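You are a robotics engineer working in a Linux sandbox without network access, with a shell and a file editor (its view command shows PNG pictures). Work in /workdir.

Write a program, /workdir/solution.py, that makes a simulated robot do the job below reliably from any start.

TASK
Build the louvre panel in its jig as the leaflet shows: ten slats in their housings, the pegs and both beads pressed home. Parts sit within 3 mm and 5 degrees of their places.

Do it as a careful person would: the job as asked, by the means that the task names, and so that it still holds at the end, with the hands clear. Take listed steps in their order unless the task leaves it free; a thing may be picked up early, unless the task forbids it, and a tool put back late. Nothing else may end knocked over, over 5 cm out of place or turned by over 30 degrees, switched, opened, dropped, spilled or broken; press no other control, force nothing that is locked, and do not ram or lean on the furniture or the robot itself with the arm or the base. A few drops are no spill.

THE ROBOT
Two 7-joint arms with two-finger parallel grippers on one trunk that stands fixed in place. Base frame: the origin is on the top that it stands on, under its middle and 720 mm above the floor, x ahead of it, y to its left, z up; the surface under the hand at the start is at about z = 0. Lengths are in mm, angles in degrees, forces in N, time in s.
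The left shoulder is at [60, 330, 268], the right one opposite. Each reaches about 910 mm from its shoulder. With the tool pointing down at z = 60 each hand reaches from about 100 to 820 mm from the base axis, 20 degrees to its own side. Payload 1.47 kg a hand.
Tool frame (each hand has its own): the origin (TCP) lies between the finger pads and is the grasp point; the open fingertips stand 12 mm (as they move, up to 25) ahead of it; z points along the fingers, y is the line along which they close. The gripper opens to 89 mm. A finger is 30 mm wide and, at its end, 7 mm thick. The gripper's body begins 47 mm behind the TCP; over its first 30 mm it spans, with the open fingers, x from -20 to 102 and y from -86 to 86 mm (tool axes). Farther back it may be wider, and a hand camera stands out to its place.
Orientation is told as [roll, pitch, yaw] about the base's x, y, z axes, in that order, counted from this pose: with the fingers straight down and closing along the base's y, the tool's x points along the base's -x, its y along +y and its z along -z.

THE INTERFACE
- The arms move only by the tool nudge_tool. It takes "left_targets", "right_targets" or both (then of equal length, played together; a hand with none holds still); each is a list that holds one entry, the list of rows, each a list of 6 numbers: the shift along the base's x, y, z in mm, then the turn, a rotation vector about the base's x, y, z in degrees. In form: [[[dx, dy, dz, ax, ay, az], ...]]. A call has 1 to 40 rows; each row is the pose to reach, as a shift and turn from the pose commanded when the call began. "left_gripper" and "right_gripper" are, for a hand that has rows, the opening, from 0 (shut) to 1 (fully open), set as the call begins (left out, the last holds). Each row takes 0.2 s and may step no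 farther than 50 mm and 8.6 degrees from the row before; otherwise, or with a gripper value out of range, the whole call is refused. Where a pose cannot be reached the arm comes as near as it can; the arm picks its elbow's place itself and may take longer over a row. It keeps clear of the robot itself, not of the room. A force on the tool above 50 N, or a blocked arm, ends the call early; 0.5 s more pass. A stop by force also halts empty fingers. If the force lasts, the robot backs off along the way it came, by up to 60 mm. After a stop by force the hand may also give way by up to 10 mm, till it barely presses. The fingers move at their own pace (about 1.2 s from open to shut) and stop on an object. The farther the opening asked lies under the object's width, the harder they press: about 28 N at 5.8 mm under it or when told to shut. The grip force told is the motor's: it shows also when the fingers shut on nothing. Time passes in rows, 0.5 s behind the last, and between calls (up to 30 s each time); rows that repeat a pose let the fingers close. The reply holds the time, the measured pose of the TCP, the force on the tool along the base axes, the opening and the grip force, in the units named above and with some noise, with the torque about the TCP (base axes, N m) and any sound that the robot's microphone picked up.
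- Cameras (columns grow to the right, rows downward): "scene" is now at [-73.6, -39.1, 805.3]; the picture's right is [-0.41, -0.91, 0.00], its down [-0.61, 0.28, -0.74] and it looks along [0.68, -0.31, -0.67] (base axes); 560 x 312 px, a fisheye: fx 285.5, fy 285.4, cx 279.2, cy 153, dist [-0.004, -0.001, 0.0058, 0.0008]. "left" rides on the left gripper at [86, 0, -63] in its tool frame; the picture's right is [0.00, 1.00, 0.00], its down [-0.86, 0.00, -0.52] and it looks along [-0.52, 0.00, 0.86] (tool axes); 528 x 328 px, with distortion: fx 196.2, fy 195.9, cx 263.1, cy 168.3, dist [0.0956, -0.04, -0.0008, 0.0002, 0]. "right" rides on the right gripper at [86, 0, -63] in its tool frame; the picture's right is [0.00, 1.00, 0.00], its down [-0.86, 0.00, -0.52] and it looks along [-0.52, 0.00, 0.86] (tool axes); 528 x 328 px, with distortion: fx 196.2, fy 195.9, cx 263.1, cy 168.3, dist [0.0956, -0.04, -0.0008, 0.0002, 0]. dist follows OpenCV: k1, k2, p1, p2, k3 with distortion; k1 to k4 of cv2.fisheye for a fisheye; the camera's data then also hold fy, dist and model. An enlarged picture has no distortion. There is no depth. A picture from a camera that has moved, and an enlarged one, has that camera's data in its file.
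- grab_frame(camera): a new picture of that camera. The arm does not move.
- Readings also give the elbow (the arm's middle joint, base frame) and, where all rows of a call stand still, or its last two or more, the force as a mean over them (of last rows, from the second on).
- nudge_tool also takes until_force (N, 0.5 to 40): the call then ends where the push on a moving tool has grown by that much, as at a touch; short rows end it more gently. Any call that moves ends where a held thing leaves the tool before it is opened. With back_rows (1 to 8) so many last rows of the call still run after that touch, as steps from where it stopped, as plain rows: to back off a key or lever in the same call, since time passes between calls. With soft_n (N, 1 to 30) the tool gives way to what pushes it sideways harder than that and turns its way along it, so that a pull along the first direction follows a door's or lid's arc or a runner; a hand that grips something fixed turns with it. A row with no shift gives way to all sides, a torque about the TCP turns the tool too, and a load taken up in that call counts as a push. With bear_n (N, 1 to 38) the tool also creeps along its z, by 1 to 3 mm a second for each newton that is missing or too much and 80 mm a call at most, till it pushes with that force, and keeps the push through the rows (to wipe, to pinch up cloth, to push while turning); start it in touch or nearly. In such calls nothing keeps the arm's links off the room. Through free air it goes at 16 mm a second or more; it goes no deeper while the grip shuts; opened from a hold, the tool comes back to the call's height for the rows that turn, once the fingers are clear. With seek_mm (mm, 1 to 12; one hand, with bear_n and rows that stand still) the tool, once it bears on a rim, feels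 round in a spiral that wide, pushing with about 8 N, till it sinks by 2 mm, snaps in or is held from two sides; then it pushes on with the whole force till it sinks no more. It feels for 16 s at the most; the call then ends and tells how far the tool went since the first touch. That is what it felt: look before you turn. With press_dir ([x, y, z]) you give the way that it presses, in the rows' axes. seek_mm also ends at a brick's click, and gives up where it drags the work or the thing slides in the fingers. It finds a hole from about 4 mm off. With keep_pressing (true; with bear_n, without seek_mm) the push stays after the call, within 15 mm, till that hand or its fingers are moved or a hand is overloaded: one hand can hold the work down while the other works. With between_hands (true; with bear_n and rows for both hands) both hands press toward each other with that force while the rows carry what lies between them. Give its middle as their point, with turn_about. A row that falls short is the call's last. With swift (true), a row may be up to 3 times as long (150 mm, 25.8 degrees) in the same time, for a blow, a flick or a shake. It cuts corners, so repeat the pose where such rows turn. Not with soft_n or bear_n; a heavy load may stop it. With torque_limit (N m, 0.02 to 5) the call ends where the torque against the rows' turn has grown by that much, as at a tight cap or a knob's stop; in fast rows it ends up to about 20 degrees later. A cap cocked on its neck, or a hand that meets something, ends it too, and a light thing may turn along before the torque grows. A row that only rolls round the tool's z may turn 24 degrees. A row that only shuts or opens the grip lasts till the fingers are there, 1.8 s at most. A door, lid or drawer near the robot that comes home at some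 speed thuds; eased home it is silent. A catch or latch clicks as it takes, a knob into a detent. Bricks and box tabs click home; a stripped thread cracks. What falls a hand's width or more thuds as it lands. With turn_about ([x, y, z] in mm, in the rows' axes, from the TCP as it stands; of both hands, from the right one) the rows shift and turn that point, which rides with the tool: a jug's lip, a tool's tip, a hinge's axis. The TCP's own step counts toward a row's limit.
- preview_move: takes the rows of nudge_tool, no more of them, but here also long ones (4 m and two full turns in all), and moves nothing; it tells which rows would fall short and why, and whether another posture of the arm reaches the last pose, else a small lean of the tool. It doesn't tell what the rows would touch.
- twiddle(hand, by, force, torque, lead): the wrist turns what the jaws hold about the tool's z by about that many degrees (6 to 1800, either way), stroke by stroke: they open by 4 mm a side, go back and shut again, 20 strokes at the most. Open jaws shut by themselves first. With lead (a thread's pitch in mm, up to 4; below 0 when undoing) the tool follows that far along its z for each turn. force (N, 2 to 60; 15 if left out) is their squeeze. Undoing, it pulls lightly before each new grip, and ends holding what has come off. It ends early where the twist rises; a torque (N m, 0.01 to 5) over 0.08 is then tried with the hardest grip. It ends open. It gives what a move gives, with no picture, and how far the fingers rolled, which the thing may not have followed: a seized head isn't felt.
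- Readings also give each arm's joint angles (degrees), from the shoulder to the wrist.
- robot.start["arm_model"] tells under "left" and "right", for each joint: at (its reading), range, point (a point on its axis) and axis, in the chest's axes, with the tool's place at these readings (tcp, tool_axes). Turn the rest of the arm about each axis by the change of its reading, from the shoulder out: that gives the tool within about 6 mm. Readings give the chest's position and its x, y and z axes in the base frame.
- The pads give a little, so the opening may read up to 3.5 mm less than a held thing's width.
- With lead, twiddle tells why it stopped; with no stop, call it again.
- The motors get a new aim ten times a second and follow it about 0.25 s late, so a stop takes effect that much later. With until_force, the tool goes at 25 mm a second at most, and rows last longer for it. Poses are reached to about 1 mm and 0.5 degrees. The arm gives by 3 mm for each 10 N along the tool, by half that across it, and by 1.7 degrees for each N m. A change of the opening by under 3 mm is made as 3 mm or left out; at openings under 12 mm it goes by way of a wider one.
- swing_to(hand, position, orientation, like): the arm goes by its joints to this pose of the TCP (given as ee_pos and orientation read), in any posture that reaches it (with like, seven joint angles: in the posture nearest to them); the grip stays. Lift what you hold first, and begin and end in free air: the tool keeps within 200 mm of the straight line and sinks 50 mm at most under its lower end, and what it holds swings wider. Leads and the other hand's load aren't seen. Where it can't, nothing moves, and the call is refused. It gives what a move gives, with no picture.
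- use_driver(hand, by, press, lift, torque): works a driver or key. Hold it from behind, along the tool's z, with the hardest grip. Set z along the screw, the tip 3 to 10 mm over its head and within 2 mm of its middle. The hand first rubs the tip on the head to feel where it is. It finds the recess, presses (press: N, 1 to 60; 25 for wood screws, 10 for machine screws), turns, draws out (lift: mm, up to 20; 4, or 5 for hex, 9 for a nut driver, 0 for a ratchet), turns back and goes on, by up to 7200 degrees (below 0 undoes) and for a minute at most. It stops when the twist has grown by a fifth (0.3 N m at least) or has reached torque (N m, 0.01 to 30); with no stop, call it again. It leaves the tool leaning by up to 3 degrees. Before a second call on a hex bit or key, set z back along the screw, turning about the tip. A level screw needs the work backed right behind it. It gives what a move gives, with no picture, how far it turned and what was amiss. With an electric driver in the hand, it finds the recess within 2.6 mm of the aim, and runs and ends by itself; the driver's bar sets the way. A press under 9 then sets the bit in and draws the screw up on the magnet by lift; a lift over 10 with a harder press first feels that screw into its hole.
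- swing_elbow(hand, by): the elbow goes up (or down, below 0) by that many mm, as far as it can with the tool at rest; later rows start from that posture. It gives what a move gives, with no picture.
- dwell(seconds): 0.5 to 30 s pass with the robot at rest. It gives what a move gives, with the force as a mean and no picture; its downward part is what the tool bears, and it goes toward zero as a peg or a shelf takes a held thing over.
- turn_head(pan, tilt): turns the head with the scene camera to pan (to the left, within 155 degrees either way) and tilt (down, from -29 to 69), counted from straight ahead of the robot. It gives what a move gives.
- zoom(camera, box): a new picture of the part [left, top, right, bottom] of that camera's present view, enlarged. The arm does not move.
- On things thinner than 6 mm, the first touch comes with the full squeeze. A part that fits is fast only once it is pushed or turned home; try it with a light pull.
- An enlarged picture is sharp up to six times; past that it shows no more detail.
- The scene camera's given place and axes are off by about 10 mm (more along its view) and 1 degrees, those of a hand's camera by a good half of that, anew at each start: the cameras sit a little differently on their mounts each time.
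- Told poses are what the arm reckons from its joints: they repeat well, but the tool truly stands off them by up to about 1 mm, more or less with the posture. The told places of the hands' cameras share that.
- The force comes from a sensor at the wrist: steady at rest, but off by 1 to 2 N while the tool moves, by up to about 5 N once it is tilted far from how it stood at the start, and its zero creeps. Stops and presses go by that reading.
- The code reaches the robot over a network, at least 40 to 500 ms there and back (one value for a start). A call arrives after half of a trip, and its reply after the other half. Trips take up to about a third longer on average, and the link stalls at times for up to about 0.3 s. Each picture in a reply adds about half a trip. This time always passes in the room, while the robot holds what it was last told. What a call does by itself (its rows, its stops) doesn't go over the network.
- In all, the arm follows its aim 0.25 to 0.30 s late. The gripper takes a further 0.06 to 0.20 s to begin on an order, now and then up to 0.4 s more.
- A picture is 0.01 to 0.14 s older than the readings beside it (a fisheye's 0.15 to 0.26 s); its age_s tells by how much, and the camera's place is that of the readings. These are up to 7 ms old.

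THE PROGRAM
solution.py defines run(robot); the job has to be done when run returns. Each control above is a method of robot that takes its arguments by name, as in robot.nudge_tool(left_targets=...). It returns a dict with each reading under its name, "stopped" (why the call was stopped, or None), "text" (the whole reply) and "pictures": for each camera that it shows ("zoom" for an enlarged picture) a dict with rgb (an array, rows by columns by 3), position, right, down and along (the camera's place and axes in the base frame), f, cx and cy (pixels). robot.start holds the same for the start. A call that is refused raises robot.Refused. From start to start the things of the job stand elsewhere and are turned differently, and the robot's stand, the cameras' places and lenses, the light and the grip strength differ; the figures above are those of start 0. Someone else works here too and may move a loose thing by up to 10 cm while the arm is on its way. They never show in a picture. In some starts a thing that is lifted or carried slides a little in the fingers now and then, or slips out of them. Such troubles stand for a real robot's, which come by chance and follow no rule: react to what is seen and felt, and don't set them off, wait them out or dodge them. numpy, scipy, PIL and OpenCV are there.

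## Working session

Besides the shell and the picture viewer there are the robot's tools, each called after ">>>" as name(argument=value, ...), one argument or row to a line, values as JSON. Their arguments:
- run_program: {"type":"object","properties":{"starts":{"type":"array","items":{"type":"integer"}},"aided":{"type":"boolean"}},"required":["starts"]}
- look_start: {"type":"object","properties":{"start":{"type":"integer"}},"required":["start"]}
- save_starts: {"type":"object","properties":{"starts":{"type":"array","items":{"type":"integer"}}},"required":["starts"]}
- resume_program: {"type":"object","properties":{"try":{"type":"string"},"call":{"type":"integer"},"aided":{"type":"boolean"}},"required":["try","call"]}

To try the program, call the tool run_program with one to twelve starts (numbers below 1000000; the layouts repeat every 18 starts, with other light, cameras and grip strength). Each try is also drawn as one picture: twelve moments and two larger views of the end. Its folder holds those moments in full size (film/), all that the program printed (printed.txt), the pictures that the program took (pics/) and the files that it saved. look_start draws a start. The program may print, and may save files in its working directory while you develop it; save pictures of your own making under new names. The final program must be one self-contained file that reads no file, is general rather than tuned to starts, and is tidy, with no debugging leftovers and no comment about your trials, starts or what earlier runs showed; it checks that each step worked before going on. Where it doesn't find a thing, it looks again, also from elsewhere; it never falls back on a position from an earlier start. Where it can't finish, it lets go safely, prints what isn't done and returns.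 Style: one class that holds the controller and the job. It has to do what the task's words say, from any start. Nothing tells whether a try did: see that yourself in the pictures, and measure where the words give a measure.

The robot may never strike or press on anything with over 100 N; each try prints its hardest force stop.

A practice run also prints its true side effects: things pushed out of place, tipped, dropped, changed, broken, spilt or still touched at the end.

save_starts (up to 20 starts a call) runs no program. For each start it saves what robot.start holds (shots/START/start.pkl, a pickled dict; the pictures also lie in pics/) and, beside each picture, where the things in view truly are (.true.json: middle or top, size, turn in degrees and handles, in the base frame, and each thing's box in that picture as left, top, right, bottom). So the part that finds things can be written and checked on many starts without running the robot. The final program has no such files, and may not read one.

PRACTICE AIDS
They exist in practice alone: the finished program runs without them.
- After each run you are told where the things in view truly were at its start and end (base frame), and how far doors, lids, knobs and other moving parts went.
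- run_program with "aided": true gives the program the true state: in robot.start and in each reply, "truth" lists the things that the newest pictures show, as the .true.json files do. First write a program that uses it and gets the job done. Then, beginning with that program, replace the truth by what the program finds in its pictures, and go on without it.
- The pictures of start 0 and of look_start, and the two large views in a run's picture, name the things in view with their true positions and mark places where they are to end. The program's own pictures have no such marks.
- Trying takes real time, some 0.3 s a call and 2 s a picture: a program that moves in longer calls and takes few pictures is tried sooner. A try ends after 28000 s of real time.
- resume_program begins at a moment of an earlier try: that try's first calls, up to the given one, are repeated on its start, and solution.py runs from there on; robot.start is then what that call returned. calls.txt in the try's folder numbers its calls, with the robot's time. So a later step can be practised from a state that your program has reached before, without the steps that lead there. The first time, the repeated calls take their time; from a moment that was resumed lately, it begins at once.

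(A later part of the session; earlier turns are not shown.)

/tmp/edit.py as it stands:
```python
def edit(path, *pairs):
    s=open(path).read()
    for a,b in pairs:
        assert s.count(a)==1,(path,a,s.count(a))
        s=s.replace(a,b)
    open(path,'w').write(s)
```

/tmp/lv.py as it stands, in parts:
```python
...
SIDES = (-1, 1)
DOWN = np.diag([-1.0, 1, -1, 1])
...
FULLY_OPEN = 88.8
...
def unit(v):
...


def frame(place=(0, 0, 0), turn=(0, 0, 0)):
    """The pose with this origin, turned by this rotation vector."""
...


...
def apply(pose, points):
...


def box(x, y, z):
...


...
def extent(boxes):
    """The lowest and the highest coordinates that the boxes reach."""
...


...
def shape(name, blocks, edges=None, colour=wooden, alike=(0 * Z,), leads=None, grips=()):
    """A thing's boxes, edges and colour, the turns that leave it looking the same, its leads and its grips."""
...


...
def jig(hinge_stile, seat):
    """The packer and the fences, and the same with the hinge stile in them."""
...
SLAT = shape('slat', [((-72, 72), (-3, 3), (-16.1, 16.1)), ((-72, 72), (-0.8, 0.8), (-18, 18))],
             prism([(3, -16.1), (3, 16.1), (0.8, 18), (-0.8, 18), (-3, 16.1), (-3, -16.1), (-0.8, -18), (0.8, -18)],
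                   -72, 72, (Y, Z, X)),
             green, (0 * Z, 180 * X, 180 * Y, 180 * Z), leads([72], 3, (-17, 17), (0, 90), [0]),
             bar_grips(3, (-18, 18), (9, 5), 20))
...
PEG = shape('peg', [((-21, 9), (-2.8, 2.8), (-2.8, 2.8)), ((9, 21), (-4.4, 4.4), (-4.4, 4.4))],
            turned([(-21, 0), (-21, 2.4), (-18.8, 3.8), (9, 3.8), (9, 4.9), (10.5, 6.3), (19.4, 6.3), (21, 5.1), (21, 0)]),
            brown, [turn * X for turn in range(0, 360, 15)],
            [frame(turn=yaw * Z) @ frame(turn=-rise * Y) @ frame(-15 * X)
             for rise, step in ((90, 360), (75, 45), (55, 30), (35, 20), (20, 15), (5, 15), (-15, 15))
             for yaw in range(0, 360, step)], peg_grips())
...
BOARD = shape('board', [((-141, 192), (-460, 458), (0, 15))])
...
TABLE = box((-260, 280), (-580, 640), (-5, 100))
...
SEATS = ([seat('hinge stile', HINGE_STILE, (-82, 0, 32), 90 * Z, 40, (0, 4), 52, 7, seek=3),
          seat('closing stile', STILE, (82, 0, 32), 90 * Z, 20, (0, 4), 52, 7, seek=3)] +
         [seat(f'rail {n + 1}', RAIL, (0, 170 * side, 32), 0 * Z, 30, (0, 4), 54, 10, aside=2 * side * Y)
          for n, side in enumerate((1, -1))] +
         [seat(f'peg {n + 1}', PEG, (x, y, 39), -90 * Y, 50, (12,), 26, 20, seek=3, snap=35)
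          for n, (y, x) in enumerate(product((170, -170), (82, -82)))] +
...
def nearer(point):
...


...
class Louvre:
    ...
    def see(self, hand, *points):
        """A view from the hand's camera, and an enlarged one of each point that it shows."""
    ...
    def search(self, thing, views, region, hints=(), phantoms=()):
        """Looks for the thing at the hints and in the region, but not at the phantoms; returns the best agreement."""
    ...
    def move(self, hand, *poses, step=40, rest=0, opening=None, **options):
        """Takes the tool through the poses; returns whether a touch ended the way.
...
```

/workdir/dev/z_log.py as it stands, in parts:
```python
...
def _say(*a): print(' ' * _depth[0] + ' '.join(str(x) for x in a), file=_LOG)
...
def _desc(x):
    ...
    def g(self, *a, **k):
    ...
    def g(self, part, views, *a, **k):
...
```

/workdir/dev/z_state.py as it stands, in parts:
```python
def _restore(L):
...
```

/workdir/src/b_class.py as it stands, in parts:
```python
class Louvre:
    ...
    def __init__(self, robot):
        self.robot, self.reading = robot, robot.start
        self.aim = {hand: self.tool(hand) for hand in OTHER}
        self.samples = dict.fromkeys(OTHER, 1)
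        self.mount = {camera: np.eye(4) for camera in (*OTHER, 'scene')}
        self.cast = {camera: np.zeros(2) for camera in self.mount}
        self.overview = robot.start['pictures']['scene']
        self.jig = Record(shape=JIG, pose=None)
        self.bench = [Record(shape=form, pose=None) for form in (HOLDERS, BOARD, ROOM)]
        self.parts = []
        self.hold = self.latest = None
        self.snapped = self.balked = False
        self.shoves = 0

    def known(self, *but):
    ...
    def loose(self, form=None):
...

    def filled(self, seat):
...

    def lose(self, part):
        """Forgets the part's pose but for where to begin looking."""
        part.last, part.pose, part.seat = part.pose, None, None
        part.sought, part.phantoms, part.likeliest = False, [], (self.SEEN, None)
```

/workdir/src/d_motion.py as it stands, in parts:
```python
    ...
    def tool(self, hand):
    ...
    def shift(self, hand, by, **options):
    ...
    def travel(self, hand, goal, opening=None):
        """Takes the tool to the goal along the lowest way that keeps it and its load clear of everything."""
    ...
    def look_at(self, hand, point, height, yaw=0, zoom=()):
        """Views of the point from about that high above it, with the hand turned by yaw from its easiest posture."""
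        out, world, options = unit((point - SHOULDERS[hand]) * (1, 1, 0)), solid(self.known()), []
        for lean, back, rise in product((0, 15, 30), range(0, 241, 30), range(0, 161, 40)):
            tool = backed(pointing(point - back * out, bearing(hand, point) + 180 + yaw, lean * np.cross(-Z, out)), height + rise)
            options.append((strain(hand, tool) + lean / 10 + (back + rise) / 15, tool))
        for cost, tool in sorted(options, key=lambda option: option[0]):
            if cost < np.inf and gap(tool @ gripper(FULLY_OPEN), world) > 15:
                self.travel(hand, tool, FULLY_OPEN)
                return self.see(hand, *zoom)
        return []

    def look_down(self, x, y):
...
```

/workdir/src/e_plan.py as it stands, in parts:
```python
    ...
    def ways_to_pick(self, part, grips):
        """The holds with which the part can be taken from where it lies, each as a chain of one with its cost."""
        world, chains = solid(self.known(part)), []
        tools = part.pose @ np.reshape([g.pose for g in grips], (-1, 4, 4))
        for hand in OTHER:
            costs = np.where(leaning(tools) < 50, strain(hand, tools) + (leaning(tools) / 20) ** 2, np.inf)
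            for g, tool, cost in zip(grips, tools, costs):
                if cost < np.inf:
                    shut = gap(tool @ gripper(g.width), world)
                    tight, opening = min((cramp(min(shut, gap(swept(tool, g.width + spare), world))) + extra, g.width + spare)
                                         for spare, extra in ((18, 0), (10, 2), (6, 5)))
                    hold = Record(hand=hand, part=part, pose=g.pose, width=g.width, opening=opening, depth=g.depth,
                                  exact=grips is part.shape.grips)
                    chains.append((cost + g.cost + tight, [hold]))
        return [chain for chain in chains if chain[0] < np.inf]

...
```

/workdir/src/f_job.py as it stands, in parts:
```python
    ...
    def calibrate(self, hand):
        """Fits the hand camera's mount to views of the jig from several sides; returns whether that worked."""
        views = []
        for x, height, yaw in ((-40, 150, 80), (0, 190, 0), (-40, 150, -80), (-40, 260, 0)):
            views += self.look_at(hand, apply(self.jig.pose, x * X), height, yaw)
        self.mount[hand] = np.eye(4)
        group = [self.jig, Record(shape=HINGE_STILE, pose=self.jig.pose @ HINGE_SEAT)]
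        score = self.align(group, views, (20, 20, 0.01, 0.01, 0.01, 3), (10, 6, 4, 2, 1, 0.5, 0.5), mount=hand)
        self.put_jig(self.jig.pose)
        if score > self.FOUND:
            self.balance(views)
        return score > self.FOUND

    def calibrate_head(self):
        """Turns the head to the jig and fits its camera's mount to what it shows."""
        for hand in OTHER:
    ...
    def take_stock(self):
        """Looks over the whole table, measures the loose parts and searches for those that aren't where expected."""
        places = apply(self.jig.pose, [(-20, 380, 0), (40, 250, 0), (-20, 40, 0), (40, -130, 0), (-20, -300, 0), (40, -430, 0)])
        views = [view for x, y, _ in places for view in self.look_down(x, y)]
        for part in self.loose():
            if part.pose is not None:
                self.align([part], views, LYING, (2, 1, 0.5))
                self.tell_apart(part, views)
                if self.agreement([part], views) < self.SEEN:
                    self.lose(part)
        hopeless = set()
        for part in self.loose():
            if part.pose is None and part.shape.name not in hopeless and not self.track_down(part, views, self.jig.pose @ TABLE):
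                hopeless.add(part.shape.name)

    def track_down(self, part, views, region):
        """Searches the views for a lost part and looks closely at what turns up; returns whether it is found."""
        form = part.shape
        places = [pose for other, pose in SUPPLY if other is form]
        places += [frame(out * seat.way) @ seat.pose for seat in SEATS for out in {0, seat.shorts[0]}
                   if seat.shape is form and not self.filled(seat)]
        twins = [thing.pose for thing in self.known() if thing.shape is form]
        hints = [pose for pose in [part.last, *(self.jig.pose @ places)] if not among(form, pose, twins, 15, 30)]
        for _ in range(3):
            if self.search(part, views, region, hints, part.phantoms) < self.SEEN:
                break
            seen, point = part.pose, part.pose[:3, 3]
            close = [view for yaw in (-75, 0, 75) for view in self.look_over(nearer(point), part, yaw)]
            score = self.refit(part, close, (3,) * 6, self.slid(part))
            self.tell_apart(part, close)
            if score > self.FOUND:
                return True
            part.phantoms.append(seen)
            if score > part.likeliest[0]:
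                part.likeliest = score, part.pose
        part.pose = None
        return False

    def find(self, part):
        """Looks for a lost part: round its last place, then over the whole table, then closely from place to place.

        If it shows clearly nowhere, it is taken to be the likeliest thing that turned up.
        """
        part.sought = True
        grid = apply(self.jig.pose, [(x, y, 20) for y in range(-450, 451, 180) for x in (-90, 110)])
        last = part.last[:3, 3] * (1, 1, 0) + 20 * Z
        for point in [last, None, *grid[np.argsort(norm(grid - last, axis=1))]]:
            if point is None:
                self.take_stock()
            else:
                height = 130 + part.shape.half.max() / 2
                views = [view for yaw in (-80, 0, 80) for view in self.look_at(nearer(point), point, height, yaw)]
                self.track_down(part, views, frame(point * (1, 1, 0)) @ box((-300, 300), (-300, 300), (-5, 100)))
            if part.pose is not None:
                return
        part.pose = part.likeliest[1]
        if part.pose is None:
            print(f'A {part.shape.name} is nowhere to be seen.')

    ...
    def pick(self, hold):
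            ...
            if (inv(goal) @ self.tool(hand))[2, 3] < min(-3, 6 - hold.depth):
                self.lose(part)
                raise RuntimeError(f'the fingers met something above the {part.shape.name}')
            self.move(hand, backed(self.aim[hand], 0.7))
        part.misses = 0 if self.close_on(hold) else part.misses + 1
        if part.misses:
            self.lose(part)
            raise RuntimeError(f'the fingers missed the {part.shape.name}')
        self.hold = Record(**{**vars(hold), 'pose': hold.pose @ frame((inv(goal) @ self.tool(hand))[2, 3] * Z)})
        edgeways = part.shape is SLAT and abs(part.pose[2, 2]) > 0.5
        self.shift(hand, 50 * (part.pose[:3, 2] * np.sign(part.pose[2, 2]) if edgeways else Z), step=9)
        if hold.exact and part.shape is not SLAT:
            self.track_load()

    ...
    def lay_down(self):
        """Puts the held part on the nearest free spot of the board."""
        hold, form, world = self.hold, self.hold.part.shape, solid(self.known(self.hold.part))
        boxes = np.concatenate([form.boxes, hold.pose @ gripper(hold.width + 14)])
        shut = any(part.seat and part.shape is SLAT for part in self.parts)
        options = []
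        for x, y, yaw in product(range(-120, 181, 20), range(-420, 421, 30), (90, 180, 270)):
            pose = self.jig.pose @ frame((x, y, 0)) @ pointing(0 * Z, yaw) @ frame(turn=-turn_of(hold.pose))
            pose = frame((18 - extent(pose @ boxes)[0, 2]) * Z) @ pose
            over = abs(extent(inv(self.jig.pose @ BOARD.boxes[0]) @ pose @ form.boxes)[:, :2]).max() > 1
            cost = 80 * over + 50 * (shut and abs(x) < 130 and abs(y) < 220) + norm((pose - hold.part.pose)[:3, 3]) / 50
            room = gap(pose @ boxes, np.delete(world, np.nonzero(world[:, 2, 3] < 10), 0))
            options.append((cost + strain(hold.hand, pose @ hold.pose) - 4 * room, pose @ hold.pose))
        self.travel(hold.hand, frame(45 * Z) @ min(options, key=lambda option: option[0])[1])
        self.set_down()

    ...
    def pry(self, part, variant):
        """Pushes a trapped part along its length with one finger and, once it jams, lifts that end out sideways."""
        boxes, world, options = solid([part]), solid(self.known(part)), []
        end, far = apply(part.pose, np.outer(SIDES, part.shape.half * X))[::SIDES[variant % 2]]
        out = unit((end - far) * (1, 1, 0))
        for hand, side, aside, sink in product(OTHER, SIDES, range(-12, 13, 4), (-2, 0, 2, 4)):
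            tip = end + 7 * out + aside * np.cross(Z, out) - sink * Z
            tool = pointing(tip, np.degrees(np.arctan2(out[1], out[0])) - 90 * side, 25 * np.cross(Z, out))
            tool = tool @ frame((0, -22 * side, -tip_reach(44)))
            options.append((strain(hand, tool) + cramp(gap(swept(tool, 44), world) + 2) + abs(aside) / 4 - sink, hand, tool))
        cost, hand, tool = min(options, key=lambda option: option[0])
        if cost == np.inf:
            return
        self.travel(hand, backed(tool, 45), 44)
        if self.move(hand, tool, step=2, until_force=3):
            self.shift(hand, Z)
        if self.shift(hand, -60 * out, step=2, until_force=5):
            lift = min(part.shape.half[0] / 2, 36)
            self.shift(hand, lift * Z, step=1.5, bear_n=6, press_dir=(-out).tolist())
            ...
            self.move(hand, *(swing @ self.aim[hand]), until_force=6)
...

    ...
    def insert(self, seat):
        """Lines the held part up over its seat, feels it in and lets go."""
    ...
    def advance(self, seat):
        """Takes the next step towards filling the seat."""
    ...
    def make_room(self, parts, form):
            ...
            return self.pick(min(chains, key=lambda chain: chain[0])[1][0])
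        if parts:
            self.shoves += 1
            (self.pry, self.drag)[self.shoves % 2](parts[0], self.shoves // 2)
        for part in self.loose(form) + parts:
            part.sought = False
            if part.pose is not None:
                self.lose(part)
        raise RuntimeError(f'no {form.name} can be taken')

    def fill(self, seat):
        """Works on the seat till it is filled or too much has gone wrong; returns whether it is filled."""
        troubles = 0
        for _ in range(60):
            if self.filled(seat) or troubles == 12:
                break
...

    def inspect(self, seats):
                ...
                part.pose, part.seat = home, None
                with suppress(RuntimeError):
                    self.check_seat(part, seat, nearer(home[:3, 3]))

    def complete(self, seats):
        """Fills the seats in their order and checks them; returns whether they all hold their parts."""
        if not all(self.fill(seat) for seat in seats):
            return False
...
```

View /workdir/runs/046_start65/film.png

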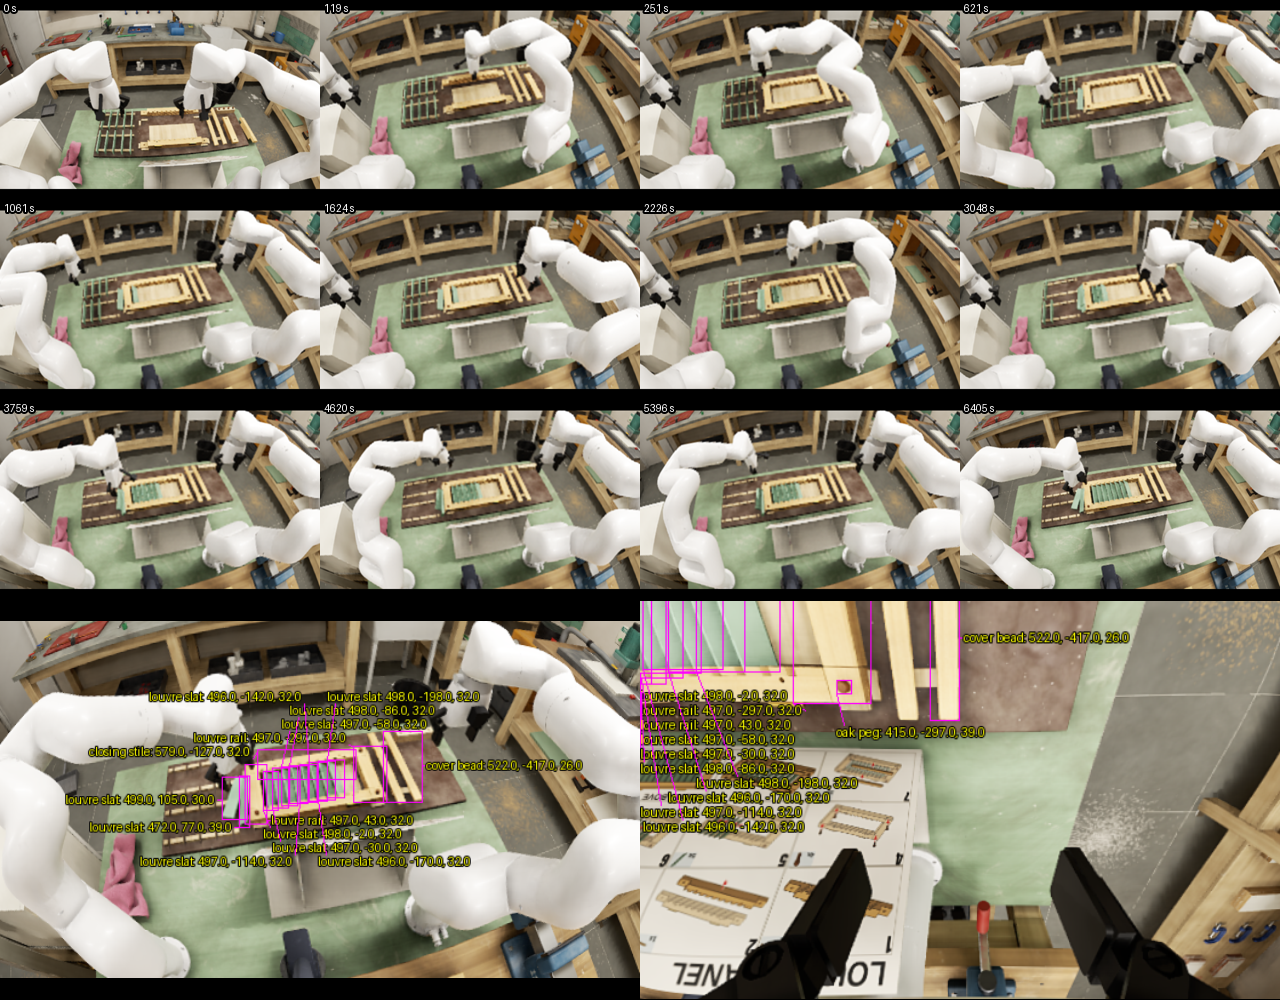

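```bash
cd /workdir; sed -n '150,250p' runs/046_start65/log.txt | cut -c1-190 | grep -v '^ *\. #' | head -80; sed -n '516,524p;648,676p;917,930p' runs/046_start65/log.txt | cut -c1-200
```

```text
   held [ 35.2   0.1   0.  126.3  -0.8 127.6]
  frame 0.73 [496.7, -128.5, -0.34]
 > press peg@[ 413.7 -298.    52.2   -0.3  -90.    -0.3] peg 4 35 t=405
> fill slat 1 t=420
 > pick left grip [  0.    0.   34.1   0.    0.  180. ] w6 o24 of slat@[437.4 117.1  34.3   0.    0.1  -0.1] t=420
  refit 0.70 last 0.70 slat@[437.4 117.5  34.3   0.    0.1  -0.1] err [ 0.4 -0.5  1.3] yaw 90.0 tilt 0 #243
  refit 0.72 last 0.70 slat@[437.7 117.6  34.2  -0.    0.    0. ] err [ 0.7 -0.4  1.2] yaw 90.0 tilt 0 #245
 DROP slat@[483.7  79.9  76.1  -6.3  -0.1  -0.2]
 > find slat@None t=440
  search 0.64 slat@[482.3  89.8  26.1 115.8  -3.7  -2.2] err [ 0.3 -0.2  1.1] yaw 86.0 tilt 63 1.8s
  refit 0.64 last 0.63 slat@[482.4  89.8  25.8 116.4  -3.7  -2.2] err [ 0.4 -0.2  0.8] yaw 86.0 tilt 63 #263
 plan slat@[482.4  89.8  25.8 116.4  -3.7  -2.2] 0.2s
 > drag slat@[482.4  89.8  25.8 116.4  -3.7  -2.2] 0 t=465
 > find slat@None t=487
  search 0.81 slat@[607.  118.   32.6  -0.2  -0.2   0.2] err [ 0.   0.  -0.4] yaw 90.0 tilt 0 2.0s
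  refit 0.84 last 0.79 slat@[607.1 117.4  32.9  -0.1   0.2   0.3] err [ 0.1 -0.6 -0.1] yaw 90.0 tilt 0 #283
 > find slat@None t=517
  search 0.81 slat@[437.2 164.4  32.6  -0.2   0.1   0.3] err [ 0.2 -0.6 -0.4] yaw 90.0 tilt 0 1.9s
  refit 0.80 last 0.77 slat@[437.2 164.4  32.9  -0.1   0.1   0.3] err [ 0.2 -0.6 -0.1] yaw 90.0 tilt 0 #295
 > find slat@None t=543
  search 0.79 slat@[ 437.   258.5   33.    -0.3    0.1 -179.7] err [ 0.  -0.5 -0. ] yaw 90.0 tilt 0 2.0s
  refit 0.79 last 0.75 slat@[ 437.2  258.6   32.7   -0.    -0.1 -179.8] err [ 0.2 -0.4 -0.3] yaw 90.0 tilt 0 #307
 > find slat@None t=568
  search 0.81 slat@[437.  305.6  32.6   0.1   0.2   0.3] err [ 0.  -0.4 -0.4] yaw 90.0 tilt 0 1.8s
  refit 0.74 last 0.76 slat@[437.2 305.6  32.4   0.5  -0.1   0.3] err [ 0.2 -0.4 -0.6] yaw 90.0 tilt 0 #319
 > find slat@None t=594
  search 0.80 slat@[ 437.7  211.3   32.8   -0.2   -0.5 -179.7] err [ 0.7 -0.7 -0.2] yaw 90.0 tilt 0 1.9s
  refit 0.79 last 0.76 slat@[ 437.3  211.5   32.4    0.    -0.3 -179.7] err [ 0.3 -0.5 -0.6] yaw 90.0 tilt 0 #332
 > find slat@None t=621
  search 0.83 slat@[ 606.9  211.6   33.4    0.    -0.1 -179.7] err [-0.1 -0.4  0.4] yaw 90.0 tilt 0 2.1s
  refit 0.81 last 0.75 slat@[ 607.3  211.8   33.1   -0.1   -0.3 -179.7] err [ 0.3 -0.2  0.1] yaw 90.0 tilt 0 #344
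 > find slat@None t=647
  search 0.81 slat@[607.1 164.5  32.9  -0.2   0.3   0.3] err [ 0.1 -0.5 -0.1] yaw 90.0 tilt 0 2.1s
  refit 0.82 last 0.77 slat@[607.1 164.6  33.   -0.1   0.2   0.3] err [ 0.1 -0.4  0. ] yaw 90.0 tilt 0 #356
 > find slat@None t=673
  search 0.79 slat@[606.7 305.9  32.4  -0.3   0.1   0.4] err [-0.3 -0.1 -0.6] yaw 90.0 tilt 0 1.9s
  refit 0.79 last 0.76 slat@[607.2 305.8  33.1   0.3   0.    0.3] err [ 0.2 -0.2  0.1] yaw 90.0 tilt 0 #368
 > find slat@None t=699
  search 0.75 slat@[607.  258.8  32.5   0.6   0.3   0.3] err [-0.  -0.2 -0.5] yaw 90.0 tilt 0 1.8s
  refit 0.78 last 0.75 slat@[607.  258.7  32.8   0.    0.2   0.3] err [-0.  -0.3 -0.2] yaw 90.0 tilt 0 #380
 > find slat@None t=725
  search 0.64 slat@[492.4  86.3  25.    4.  109.7 133.3] err [-0.6 -0.7 -2. ] yaw 73.0 tilt 72 1.6s
  refit 0.63 last 0.66 slat@[493.6  87.2  27.9   1.2 103.1 138.9] err [0.6 0.2 0.9] yaw 73.0 tilt 72 #393
 > pick left grip [  0.    0.   34.1   0.    0.  180. ] w6 o24 of slat@[607.1 117.4  32.9  -0.1   0.2   0.3] t=752
  refit 0.79 last 0.79 slat@[607.2 117.3  32.9  -0.1   0.2   0.3] err [ 0.2 -0.7 -0.1] yaw 90.0 tilt 0 #395
  refit 0.80 last 0.79 slat@[607.5 117.5  33.1  -0.2   0.3   0.3] err [ 0.5 -0.5  0.1] yaw 90.0 tilt 0 #397
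 > insert slat 1 t=766
   refit 0.61 last 0.62 slat@[498.6  43.1  80.1 -45.3  -0.2  -0.1] err [ 1.6 -0.9  0.1] yaw 90.0 tilt 44 #405
   held [   0.1   -0.1   34.5    0.    -0.1 -180. ]
  frame 0.74 [497.6, -127.6, 0.19]
   refit 0.66 last 0.69 slat@[498.3  29.5  64.8 -45.2  -0.6   0.5] err [ 2.3 -0.5 -1.2] yaw 90.0 tilt 45 #408
   held [  0.3  -0.1  34.5  -0.    0.2 179.9]
  frame 0.76 [497.53, -127.42, 0.17]
   frame 0.74 [497.8, -128.26, 0.29]
   refit 0.63 last 0.63 slat@[497.2  -3.6  33.  -45.8  -0.1   0.3] err [-0.8 -0.6  1. ] yaw 90.0 tilt 46 #414
  height 0.9 True yaw 0
> fill slat 2 t=784
 > pick left grip [  0.    0.   34.1   0.    0.  180. ] w6 o24 of slat@[437.2 164.4  32.9  -0.1   0.1   0.3] t=784
  refit 0.76 last 0.76 slat@[437.6 164.6  32.8  -0.1   0.1   0.1] err [ 0.6 -0.4 -0.2] yaw 90.0 tilt 0 #416
  refit 0.77 last 0.73 slat@[437.5 164.6  32.9  -0.1   0.1   0.2] err [ 0.5 -0.4 -0.1] yaw 90.0 tilt 0 #418
 DROP slat@[497.7  84.8  81.4 -29.4  -0.    0.1]
 > find slat@None t=800
  search 0.42 slat@[277.3 332.5  37.6  28.9 103.6  64.3] err [-159.7   26.5    4.6] yaw 90.0 tilt 0 1.7s
  refit 0.08 last 0.09 slat@[275.6 334.1  39.7  31.9 105.9  65.5] err [-161.4   28.1    6.7] yaw 90.0 tilt 0 #437
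  search 0.40 slat@[273.7 349.   26.6  60.3 -15.4   1.1] err [-163.3   43.    -6.4] yaw 90.0 tilt 0 1.6s
  refit 0.09 last 0.09 slat@[273.2 350.1  27.2  61.8 -13.3  -2.1] err [-163.8   44.1   -5.8] yaw 90.0 tilt 0 #443
  search 0.36 slat@[313.  339.2  39.9  61.3 -57.9 -23.7] err [-124.    33.2    6.9] yaw 90.0 tilt 0 1.5s
  refit 0.09 last 0.07 slat@[311.2 343.   38.6  61.  -55.4 -25.1] err [-125.8   37.     5.6] yaw 90.0 tilt 0 #449
  > take_stock t=856
   search 0.42 slat@[710.1 301.4   6.2  68.7 -62.7 -72.4] err [103.1  -4.6 -26.8] yaw 90.0 tilt 0 4.1s
   refit 0.33 last 0.29 slat@[714.5 301.3   5.7  60.3 -60.  -74.4] err [107.5  -4.7 -27.3] yaw 90.0 tilt 0 #470
   search 0.39 slat@[709.9 284.8   6.7  73.3  73.3  66.8] err [102.9 -21.2 -26.3] yaw 90.0 tilt 0 3.6s
   refit 0.33 last 0.30 slat@[714.4 285.1   5.5  77.1  78.6  62.8] err [107.4 -20.9 -27.5] yaw 90.0 tilt 0 #476
   search 0.15 slat@[497.2 -21.8  48.3 -52.9   0.7   1. ] err [ -0.8 -18.8  16.3] yaw 90.0 tilt 46 3.7s
  stock missing ['slat'] 13.0s
  search 0.40 slat@[405.8 358.7  45.6  39.1 -88.  -45.5] err [-31.2  52.7  12.6] yaw 90.0 tilt 0 1.6s
  refit 0.13 last 0.13 slat@[405.6 356.2  45.6  42.4 -90.3 -41.6] err [-31.4  50.2  12.6] yaw 90.0 tilt 0 #489
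  search 0.36 slat@[180.  281.5  45.6  73.8 -25.7  22.6] err [-257.    22.5   12.6] yaw 90.0 tilt 0 1.5s
  !! find the left hand fell short
 plan slat@[180.  281.5  45.6  73.8 -25.7  22.6] 0.1s
 > pry slat@[502.4  75.2  49.   43.1  -2.5  -1.4] 2 t=3142
  . #1508 l  [590.5, 83.4, 117.7] F [0.2, -0.9, -0.1] T [0.13, 0.01, -0.06] w 43.7 J [22, 52, -1, 56, 9, 96, -72]  
  . #1509 l {'until_force': 3} [571.6, 84.6, 78.4] F [0.4, -0.8, 0.1] T [0.11, 0.04, -0.05] w 43.7 J [23, 49, -1, 69, 9, 86, -73]  
  . #1510 l {'until_force': 5} [512.1, 87.0, 77.9] F [0.6, -0.8, -0.1] T [0.12, 0.08, -0.05] w 43.7 J [24, 37, 0, 90, 10, 77, -72]  
  . #1511 l {'until_force': 6} [523.8, 86.4, 77.8] F [0.4, -0.8, -0.1] T [0.11, 0.06, -0.05] w 43.7 J [24, 39, 0, 86, 9, 79, -72]  
 > find slat@None t=3169
  search 0.80 slat@[437.4 258.3  32.7   0.    0.1   0.2] err [ 0.4 -0.7 -0.3] yaw 90.0 tilt 0 1.9s
  refit 0.80 last 0.77 slat@[437.3 258.5  32.6  -0.2  -0.    0.2] err [ 0.3 -0.5 -0.4] yaw 90.0 tilt 0 #1524
 > find slat@None t=3193
 > drag slat@[449.7  75.4  47.2  37.5  -2.2  -0.5] 2 t=3700
  . #1777 l  [449.9, 75.1, 116.3] F [-0.3, -0.8, -0.6] T [0.13, -0.02, -0.02] w 0.0 J [14, 8, 20, 127, -4, 45, 36]  
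  . #1778 l {'until_force': 3} [450.1, 75.1, 86.5] F [-0.2, -0.8, -0.6] T [0.12, -0.02, -0.01] w 0.0 J [14, 12, 19, 128, -6, 40, 38] row 18 (left hand): TOUCH; the commanded pose now lies on the row's
  . #1780 l {'until_force': 12} [422.3, 103.6, 83.8] F [-0.2, -0.8, -0.8] T [0.14, -0.02, -0.02] w 0.0 J [13, 6, 19, 137, -3, 38, 34]  
 > find slat@None t=3728
  search 0.56 slat@[449.3  75.4  45.5  32.2  -2.6  -0.5] err [ 0.3 -0.6 -0.5] yaw 90.0 tilt 32 1.8s
  refit 0.50 last 0.42 slat@[449.3  75.7  45.1  32.4  -2.   -0.2] err [ 0.3 -0.3 -0.9] yaw 90.0 tilt 32 #1793
 > find slat@None t=3754
  search 0.69 slat@[449.4  69.1  43.7  26.8  -2.9  -0.5] err [ 0.4 -0.9  0.7] yaw 90.0 tilt 32 1.8s
  refit 0.69 last 0.62 slat@[449.4  69.   43.6  26.3  -2.5  -0.8] err [ 0.4 -1.   0.6] yaw 90.0 tilt 32 #1805
 > find slat@None t=3780
  search 0.67 slat@[490.4  89.8  31.7 107.7  -5.2  -4.2] err [0.4 0.8 0.7] yaw 84.0 tilt 62 1.8s
  refit 0.60 last 0.69 slat@[491.   90.   31.5 107.8  -4.9  -4.7] err [1.  1.  0.5] yaw 84.0 tilt 62 #1817
 > find slat@None t=3805
  search 0.57 slat@[ 338.8 -369.1   24.1  108.3  107.7   32.5] err [-157.2 -227.1   -7.9] yaw -90.0 tilt 134 1.5s
  refit 0.55 last 0.48 slat@[ 339.1 -370.2   26.   108.3  108.2   31.5] err [-156.9 -228.2   -6. ] yaw -90.0 tilt 134 #1830
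 plan slat@[449.3  75.7  45.1  32.4  -2.   -0.2] 0.2s
 plan slat@[449.4  69.   43.6  26.3  -2.5  -0.8] 0.3s
 plan slat@[491.   90.   31.5 107.8  -4.9  -4.7] 0.3s
 plan slat@[ 339.1 -370.2   26.   108.3  108.2   31.5] 0.0s
 > pry slat@[449.3  75.7  45.1  32.4  -2.   -0.2] 3 t=3833
 > find slat@None t=3833
  search 0.57 slat@[449.3  75.4  45.8  31.7  -2.7  -0.5] err [ 0.3 -0.6 -0.2] yaw 90.0 tilt 32 1.9s
  refit 0.54 last 0.55 slat@[449.4  75.4  46.3  31.5  -2.9  -0.5] err [ 0.4 -0.6  0.3] yaw 90.0 tilt 32 #1843
 > find slat@None t=3871
  search 0.64 slat@[490.3  89.8  32.2 108.7  -5.5  -4. ] err [0.3 0.8 1.2] yaw 84.0 tilt 62 1.8s
  refit 0.59 last 0.68 slat@[490.9  89.9  31.7 108.4  -5.   -4.6] err [0.9 0.9 0.7] yaw 84.0 tilt 62 #1855
 > find slat@None t=3897
  search 0.41 slat@[289.3 331.   41.   32.1  93.4  62.4] err [-159.7  255.    -5. ] yaw 90.0 tilt 32 1.8s
 > pry slat@[491.7  86.3  29.3   4.9  75.9 156.4] 4 t=5793
  . #2746 r {'until_force': 3} [423.0, 94.6, 55.5] F [0.8, -0.1, 1.2] T [0.08, 0.19, -0.03] w 43.9 J [42, 27, 14, 116, -52, 36, 12]  
  . #2747 r {'until_force': 5} [431.1, 93.8, 55.9] F [-0.2, 1.0, 0.8] T [-0.02, 0.21, -0.07] w 44.5 J [41, 27, 14, 115, -51, 36, 11] row 8 (right hand): TOUCH; the commanded pose now lies on the row's
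  . #2748 r {'bear_n': 6} [437.7, 94.4, 92.7] F [-4.1, 0.7, 2.0] T [0.12, 0.34, 0.0] w 45.2 J [39, 24, 16, 114, -46, 39, 5]  
  . #2749 r {'until_force': 6} [454.3, 140.9, 93.3] F [-2.3, 1.9, 1.8] T [0.15, 0.28, -0.03] w 44.7 J [47, 36, 14, 92, -40, 58, 20]  
  . #2750 r {'until_force': 4} [452.1, 143.0, 76.8] F [-4.0, 4.2, 3.2] T [0.19, 0.39, -0.07] w 45.2 J [47, 38, 13, 92, -40, 56, 21]  
  . #2751 r {'until_force': 6} [444.8, 139.2, 74.0] F [0.9, -0.2, 0.4] T [0.09, 0.16, -0.05] w 43.9 J [48, 37, 13, 94, -41, 56, 22]  
 > find slat@None t=5833
  search 0.82 slat@[453.4  66.8  41.5  11.9   0.  178.9] err [ 0.4 -0.2 -0.5] yaw 89.0 tilt 7 2.0s
  refit 0.83 last 0.80 slat@[453.1  66.9  41.4  11.7   0.  178.9] err [ 0.1 -0.1 -0.6] yaw 89.0 tilt 7 #2765
 > find slat@None t=5862
  search 0.57 slat@[ 339.7 -370.1   24.4  110.6  110.1   28.6] err [-158.3 -172.1   -7.6] yaw 90.0 tilt 46 1.6s
  refit 0.54 last 0.50 slat@[ 340.  -371.    25.7  110.4  110.2   28.1] err [-158.  -173.    -6.3] yaw 90.0 tilt 46 #2778
 > pick left grip [ 0.   0.  38.1  0.   0.   0. ] w6 o24 of slat@[453.1  66.9  41.4  11.7   0.  178.9] t=5890
```

```bash
cd /workdir; cp -r src /tmp/src_before_047; cat > /tmp/e47.py <<'EOF'
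import sys; sys.path.insert(0,'dev')
from edit import edit
edit('src/b_class.py',
("        self.shoves = 0\n","        self.snags, self.shoves = [], 0\n"),
("part.sought, part.phantoms, part.likeliest = False, [], (self.SEEN, None)","part.sought, part.phantoms, part.likeliest = False, [], (0, None)"),
("    def lose(self, part):",'''    def on_board(self, points):
        return abs(apply(inv(self.jig.pose @ BOARD.boxes[0]), points)[..., :2]).max() < 1

    def lose(self, part):'''))
edit('src/d_motion.py',
("""                self.travel(hand, tool, FULLY_OPEN)
                return self.see(hand, *zoom)
        return []
""","""                with suppress(RuntimeError):
                    self.travel(hand, tool, FULLY_OPEN)
                    return self.see(hand, *zoom)
                break
        return []
"""))
edit('src/e_plan.py',
('''        """The holds with which the part can be taken from where it lies, each as a chain of one with its cost."""
''','''        """The holds with which the part can be taken from where it lies, each as a chain of one with its cost.

        A grip like one that has just snagged is shunned, and given up after the second time.
        """
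'''),
("""            for g, tool, cost in zip(grips, tools, costs):
                if cost < np.inf:
""","""            for g, tool, cost in zip(grips, tools, costs):
                snags = sum(norm((tool - snag)[:3, 3]) < 25 and abs(tool[:3, 1] @ snag[:3, 1]) > 0.9 for snag in self.snags)
                if cost < np.inf and snags < 2:
"""),
("chains.append((cost + g.cost + tight, [hold]))","chains.append((cost + g.cost + tight + 8 * snags, [hold]))"))
edit('src/f_job.py',
("not self.track_down(part, views, self.jig.pose @ TABLE):","not self.track_down(part, views):"),
('''    def track_down(self, part, views, region):
        """Searches the views for a lost part and looks closely at what turns up; returns whether it is found."""
''','''    def track_down(self, part, views):
        """Searches the views for a lost part and looks closely at what turns up; returns whether it is found.

        Off the board it has to show more clearly, as strips of the table look like parts.
        """
'''),
("self.search(part, views, region, hints, part.phantoms)","self.search(part, views, self.jig.pose @ TABLE, hints, part.phantoms)"),
("""            if score > self.FOUND:
                return True
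            part.phantoms.append(seen)
            if score > part.likeliest[0]:
                part.likeliest = score, part.pose
""","""            trust = score - (0 if self.on_board(point) else 0.15)
            if trust > self.FOUND:
                return True
            part.phantoms.append(seen)
            if score > self.SEEN and trust > part.likeliest[0]:
                part.likeliest = trust, part.pose
"""),
("""                views = [view for yaw in (-80, 0, 80) for view in self.look_at(nearer(point), point, height, yaw)]
                self.track_down(part, views, frame(point * (1, 1, 0)) @ box((-300, 300), (-300, 300), (-5, 100)))
""","""                self.track_down(part, [view for yaw in (-80, 0, 80) for view in self.look_at(nearer(point), point, height, yaw)])
"""),
("""                self.lose(part)
                raise RuntimeError(f'the fingers met something above""","""                self.snags.append(goal)
                self.lose(part)
                raise RuntimeError(f'the fingers met something above"""),
("""        self.hold = Record(**{**vars(hold), 'pose'""","""        self.snags = []
        self.hold = Record(**{**vars(hold), 'pose'"""),
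("""            over = abs(extent(inv(self.jig.pose @ BOARD.boxes[0]) @ pose @ form.boxes)[:, :2]).max() > 1
""","""            over = not self.on_board(extent(pose @ form.boxes))
"""),
("""        end, far = apply(part.pose, np.outer(SIDES, part.shape.half * X))[::SIDES[variant % 2]]
        out = unit((end - far) * (1, 1, 0))
""","""        ends, pushes = apply(part.pose, np.outer(SIDES, part.shape.half * X)), []
        for end, far in (ends, ends[::-1]):
            out = unit((end - far) * (1, 1, 0))
            pushes.append((sum(self.on_board(far - distance * out) for distance in range(15, 151, 5)) * 5, end, far, out))
        run, end, far, out = sorted(pushes, key=lambda push: -push[0])[variant % 2]
"""),
("if self.shift(hand, -60 * out, step=2, until_force=5):","if self.shift(hand, -(run + 7) * out, step=3, until_force=5):"),
("""        if parts:
            self.shoves += 1
            (self.pry, self.drag)[self.shoves % 2](parts[0], self.shoves // 2)
        for part in self.loose(form) + parts:
            part.sought = False
            if part.pose is not None:
                self.lose(part)
""","""        if parts:
            shove = self.drag if parts[0].shape is PEG or self.shoves % 2 else self.pry
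            self.snags, self.shoves = [], self.shoves + 1
            shove(parts[0], self.shoves)
        for part in self.loose(form):
            part.sought = False
        for part in parts:
            self.lose(part)
"""),
("        for _ in range(60):\n            if self.filled(seat) or troubles == 12:","        for _ in range(80):\n            if self.filled(seat) or troubles == 17:"),
("key=lambda push: -push[0])[variant % 2]","key=lambda push: -push[0])[variant // 2 % 2]"),
)
EOF
python3 /tmp/e47.py; cat dev/state.py dev/z_state.py dev/z_cont.py; sed -n '238,247p' runs/046_start65/calls.txt | cut -c1-150
```

```text
"""state.py run call [hand] -> dev/z_state.py with _restore(L): the controller's state at the last dump up to that call"""
from h import *
import base64
run,call=sys.argv[1],int(sys.argv[2]); hand=sys.argv[3] if len(sys.argv)>3 else None
d=[d for d in dumps(run) if d['call']<=call][-1]
s=dict(mount={k:v.tolist() for k,v in d['mount'].items()},cast={k:v.tolist() for k,v in d['cast'].items()},jig=d['jig'].tolist(),part=d['part'],
       parts=[(None if p is None else p.round(5).tolist(),n) for p,n in d['parts']],hand=hand)
open('/workdir/dev/z_state.py','w').write('''
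def _restore(L):
    s=%r
    L.mount={k:np.array(v) for k,v in s['mount'].items()}; L.cast={k:np.array(v) for k,v in s['cast'].items()}; L.put_jig(np.array(s['jig']))
    L.parts=[Record(shape=f,pose=L.jig.pose@q if p is None else np.array(p),seat=next((x for x in SEATS if x.name==n),None),misses=0) for (f,q),(p,n) in zip(SUPPLY,s['parts'])]
    for part,(p,n) in zip(L.parts,s['parts']):
        if p is None: L.lose(part)
    L.overview=L.call('grab_frame',camera='scene')['pictures']['scene']
    if s['hand']:
        p=L.parts[s['part']]; w=L.width(s['hand'])
        L.hold=Record(hand=s['hand'],part=p,pose=inv(p.pose)@L.tool(s['hand']),width=w,opening=w+14,exact=True)
'''%s)
print(d['call'],d['name'],d['part'])

def _restore(L):
    s={'mount': {'right': [[0.9999922384469832, 0.003901318697345698, -0.0005502346898164578, -1.3681015077164118], [-0.0039021059031571427, 0.9999913543633155, -0.0014369301105993072, -2.487666170344667], [0.0005446240103799238, 0.0014390660318213755, 0.9999988162361209, -16.93003868008245], [0.0, 0.0, 0.0, 1.0]], 'left': [[0.9999703612837316, 0.006964910721325299, 0.0032812456061668853, -4.1278659277296486], [-0.006981712517613803, 0.999962431550219, 0.005137234518216497, 6.213670571250832], [-0.003245341955082284, -0.005159990970702167, 0.999981420951798, -2.3581777000141524], [0.0, 0.0, 0.0, 1.0]], 'scene': [[0.9999623540106983, -0.008403803561741403, -0.0021602423656083163, 5.899292405333149], [0.008364432288001272, 0.9998095844314093, -0.017630404181201743, -0.6731694818807343], [0.002307993475282828, 0.017611671266201775, 0.9998422386563436, 5.004812421091288], [0.0, 0.0, 0.0, 1.0]]}, 'cast': {'right': [-0.003559055328369143, -0.026081466674804682], 'left': [0.018905696868896482, -0.011018180847167963], 'scene': [0.026636180877685545, 0.021375751495361334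]}, 'jig': [[0.9999924709267616, -0.0038782530810920943, 0.00013131193880424862, 498.00742923091764], [0.0038782694969649997, 0.9999924716730975, -0.0001249913371529633, -227.62200425193117], [-0.0001308262022066895, 0.0001254996591709458, 0.9999999835671695, 3.314041915545023e-05], [0.0, 0.0, 0.0, 1.0]], 'part': 5, 'parts': [([[-0.00388, -0.99999, 0.00013, 416.01225], [0.99999, -0.00388, -0.00012, -227.94402], [0.00013, 0.00013, 1.0, 32.01076], [0.0, 0.0, 0.0, 1.0]], 'hinge stile'), ([[-0.00388, -0.99999, 0.00013, 580.01101], [0.99999, -0.00388, -0.00012, -227.30799], [0.00013, 0.00013, 1.0, 31.9893], [0.0, 0.0, 0.0, 1.0]], 'closing stile'), ([[0.99999, -0.00388, 0.00013, 497.35233], [0.00388, 0.99999, -0.00012, -57.62728], [-0.00013, 0.00013, 1.0, 32.02137], [0.0, 0.0, 0.0, 1.0]], 'rail 1'), ([[0.99999, -0.00388, 0.00013, 498.67093], [0.00388, 0.99999, -0.00012, -397.62472], [-0.00013, 0.00013, 1.0, 31.9787], [0.0, 0.0, 0.0, 1.0]], 'rail 2'), ([[-0.00388, -0.99999, 0.00013, 574.81342], [0.99999, -0.00388, -0.00012, -227.3304], [0.00013, 0.00013, 1.0, 49.98998], [0.0, 0.0, 0.0, 1.0]], 'bead 1'), (None, None), ([[0.99999, -0.00284, -0.00265, 497.52956], [0.00388, 0.70719, 0.70701, -103.32694], [-0.00013, -0.70702, 0.7072, 32.01563], [0.0, 0.0, 0.0, 1.0]], 'slat 1'), ([[0.99999, -0.00284, -0.00265, 497.74675], [0.00388, 0.70719, 0.70701, -159.32652], [-0.00013, -0.70702, 0.7072, 32.0086], [0.0, 0.0, 0.0, 1.0]], 'slat 3'), ([[0.99999, -0.00284, -0.00265, 497.96393], [0.00388, 0.70719, 0.70701, -215.3261], [-0.00013, -0.70702, 0.7072, 32.00158], [0.0, 0.0, 0.0, 1.0]], 'slat 5'), ([[0.99999, -0.00284, -0.00265, 498.18111], [0.00388, 0.70719, 0.70701, -271.32567], [-0.00013, -0.70702, 0.7072, 31.99455], [0.0, 0.0, 0.0, 1.0]], 'slat 7'), ([[0.99999, -0.00284, -0.00265, 498.2897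], [0.00388, 0.70719, 0.70701, -299.32546], [-0.00013, -0.70702, 0.7072, 31.99103], [0.0, 0.0, 0.0, 1.0]], 'slat 8'), ([[0.99999, -0.00284, -0.00265, 497.63816], [0.00388, 0.70719, 0.70701, -131.32673], [-0.00013, -0.70702, 0.7072, 32.01212], [0.0, 0.0, 0.0, 1.0]], 'slat 2'), ([[0.99999, -0.00284, -0.00265, 497.85534], [0.00388, 0.70719, 0.70701, -187.32631], [-0.00013, -0.70702, 0.7072, 32.00509], [0.0, 0.0, 0.0, 1.0]], 'slat 4'), ([[0.99999, -0.00284, -0.00265, 498.07252], [0.00388, 0.70719, 0.70701, -243.32589], [-0.00013, -0.70702, 0.7072, 31.99806], [0.0, 0.0, 0.0, 1.0]], 'slat 6'), ([[0.99999, -0.00284, -0.00265, 498.50688], [0.00388, 0.70719, 0.70701, -355.32504], [-0.00013, -0.70702, 0.7072, 31.98401], [0.0, 0.0, 0.0, 1.0]], 'slat 10'), ([[0.99999, -0.00284, -0.00265, 498.39829], [0.00388, 0.70719, 0.70701, -327.32525], [-0.00013, -0.70702, 0.7072, 31.98752], [0.0, 0.0, 0.0, 1.0]], 'slat 9'), ([[0.00013, -0.00388, -0.99999, 579.35263], [-0.00012, 0.99999, -0.00388, -57.31014], [1.0, 0.00013, 0.00013, 39.01064], [0.0, 0.0, 0.0, 1.0]], 'peg 1'), ([[0.00013, -0.00388, -0.99999, 415.35386], [-0.00012, 0.99999, -0.00388, -57.94618], [1.0, 0.00013, 0.00013, 39.0321], [0.0, 0.0, 0.0, 1.0]], 'peg 2'), ([[0.00013, -0.00388, -0.99999, 580.67124], [-0.00012, 0.99999, -0.00388, -397.30758], [1.0, 0.00013, 0.00013, 38.96797], [0.0, 0.0, 0.0, 1.0]], 'peg 3'), ([[0.00013, -0.00388, -0.99999, 416.67247], [-0.00012, 0.99999, -0.00388, -397.94362], [1.0, 0.00013, 0.00013, 38.98943], [0.0, 0.0, 0.0, 1.0]], 'peg 4')], 'hand': None}
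    L.mount={k:np.array(v) for k,v in s['mount'].items()}; L.cast={k:np.array(v) for k,v in s['cast'].items()}; L.put_jig(np.array(s['jig']))
    L.parts=[Record(shape=f,pose=L.jig.pose@q if p is None else np.array(p),seat=next((x for x in SEATS if x.name==n),None),misses=0) for (f,q),(p,n) in zip(SUPPLY,s['parts'])]
    for part,(p,n) in zip(L.parts,s['parts']):
        if p is None: L.lose(part)
    L.overview=L.call('grab_frame',camera='scene')['pictures']['scene']
    if s['hand']:
        p=L.parts[s['part']]; w=L.width(s['hand'])
        L.hold=Record(hand=s['hand'],part=p,pose=inv(p.pose)@L.tool(s['hand']),width=w,opening=w+14,exact=True)
def _main(L):
    _restore(L)
    L.set_up = lambda: True
    L.build()
238 416.0 s nudge_tool
239 417.8 s nudge_tool
240 419.7 s nudge_tool
241 422.4 s nudge_tool
242 426.9 s nudge_tool
243 426.9 s grab_frame
244 428.6 s nudge_tool
245 428.7 s grab_frame
246 429.9 s nudge_tool
247 433.4 s nudge_tool
```

```bash
cd /workdir; cat > /tmp/e48.py <<'EOF'
import sys; sys.path.insert(0,'dev')
from edit import edit
edit('src/f_job.py',
("""            self.snags, self.shoves = [], self.shoves + 1
            shove(parts[0], self.shoves)
""","""            variant, self.shoves, self.snags = self.shoves // 2, self.shoves + 1, []
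            shove(parts[0], variant)
"""),
("        self.snags = []\n        self.hold","        self.snags, self.shoves = [], 0\n        self.hold"),
("[variant // 2 % 2]","[variant % 2]"))
EOF
python3 /tmp/e48.py
cat > dev/z_gutter.py <<'EOF'
import random
_rng = random.Random()
def _main(L):
    _restore(L); t0 = time.time()
    for seat in SEATS[8:10]: L.fill(seat)
    seat = SEATS[10]
    while not L.hold: L.advance(seat)
    part = L.hold.part
    plan0, room0 = L.plan, L.make_room
    L.plan = lambda p, seat: plan0(p, seat) if p is part else []
    L.make_room = lambda parts, form: room0([p for p in parts if p is part], form)
    def insert(seat):
        if L._calls > _LIMIT: raise KeyError('enough')
        hand = L.hold.hand
        place = L.jig.pose @ frame((_rng.uniform(-45, 45), _rng.uniform(200, 215), _rng.uniform(55, 85)), (_rng.uniform(-45, 0), _rng.uniform(-10, 10), _rng.uniform(-6, 6)))
        turn = max(SLAT.alike, key=lambda t: (place @ t @ L.hold.pose @ DOWN).trace() if 0 else np.trace((inv(part.pose) @ place @ t)[:3, :3]))
        L.travel(hand, place @ turn @ L.hold.pose)
        _say('DROP', _desc(part))
        L.hold = None; L.move(hand, opening=22); L.lose(part)
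    L.insert = insert
    troubles = 0
    while troubles < 7 and L._calls < _LIMIT + 150:
        try:
            L.advance(seat)
            if L.hold: troubles = 0
        except RuntimeError as e: print(e); troubles += 1
_LIMIT = 520
EOF
cd dev; python3 state.py ../runs/046_start65 243; cd ..; ./build.sh dev/z_log.py dev/z_state.py dev/z_gutter.py
```

```text
243 refit 6
1698 solution.py
```

>>> resume_program(
  try="046_start65",
  call=241,
  aided=true,
)

```text
start 65: the program ran to its end; ended at 1338 s after 399 calls; force stops 0; side effects: none; picture: runs/047_start65/film.png
truly, at the start (base frame, mm): closing stile middle [660.0, -127.0, 32.0], turned 90.0 degrees; louvre rail middle [454.0, -614.0, 23.0], turned -85.0 degrees; louvre rail middle [467.0, -480.0, 32.0], turned 90.0 degrees; louvre slat middle [607.0, 118.0, 33.0], turned 90.0 degrees; louvre slat middle [607.0, 165.0, 33.0], turned 90.0 degrees; louvre slat middle [607.0, 212.0, 33.0], turned 90.0 degrees; louvre slat middle [607.0, 259.0, 33.0], turned 90.0 degrees; louvre slat middle [607.0, 306.0, 33.0], turned 90.0 degrees; louvre slat middle [437.0, 118.0, 33.0], turned 90.0 degrees; louvre slat middle [437.0, 165.0, 33.0], turned 90.0 degrees; louvre slat middle [437.0, 212.0, 33.0], turned 90.0 degrees; louvre slat middle [437.0, 259.0, 33.0], turned 90.0 degrees; louvre slat middle [437.0, 306.0, 33.0], turned 90.0 degrees; cover bead middle [522.0, -417.0, 26.0], turned -180.0 degrees; oak peg middle [637.0, -567.0, 39.0], turned 90.0 degrees; oak peg middle [637.0, -531.0, 39.0], turned 90.0 degrees
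truly, at the end (base frame, mm): closing stile middle [579.0, -127.0, 32.0], turned 90.0 degrees; louvre rail middle [497.0, -297.0, 32.0], turned -90.0 degrees; louvre rail middle [497.0, 42.0, 32.0], turned 90.0 degrees; louvre slat middle [442.0, 84.0, 25.0], turned -90.0 degrees; louvre slat middle [607.0, 165.0, 33.0], turned 90.0 degrees; louvre slat middle [607.0, 212.0, 33.0], turned 90.0 degrees; louvre slat middle [607.0, 259.0, 33.0], turned 90.0 degrees; louvre slat middle [607.0, 306.0, 33.0], turned 90.0 degrees; louvre slat middle [496.0, -3.0, 32.0], turned 90.0 degrees; louvre slat middle [496.0, -31.0, 32.0], turned 90.0 degrees; louvre slat middle [437.0, 212.0, 33.0], turned 90.0 degrees; louvre slat middle [437.0, 259.0, 33.0], turned 90.0 degrees; louvre slat middle [437.0, 306.0, 33.0], turned 90.0 degrees; cover bead middle [522.0, -417.0, 26.0], turned -180.0 degrees; oak peg middle [415.0, -297.0, 39.0], turned 125.0 degrees; oak peg middle [579.0, -297.0, 39.0], turned 123.0 degrees
no slat can be taken
the right arm was stopped on its way
no slat can be taken
no slat can be taken
no slat can be taken
no slat can be taken
no slat can be taken
no slat can be taken
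no slat can be taken
no slat can be taken
no slat can be taken
```

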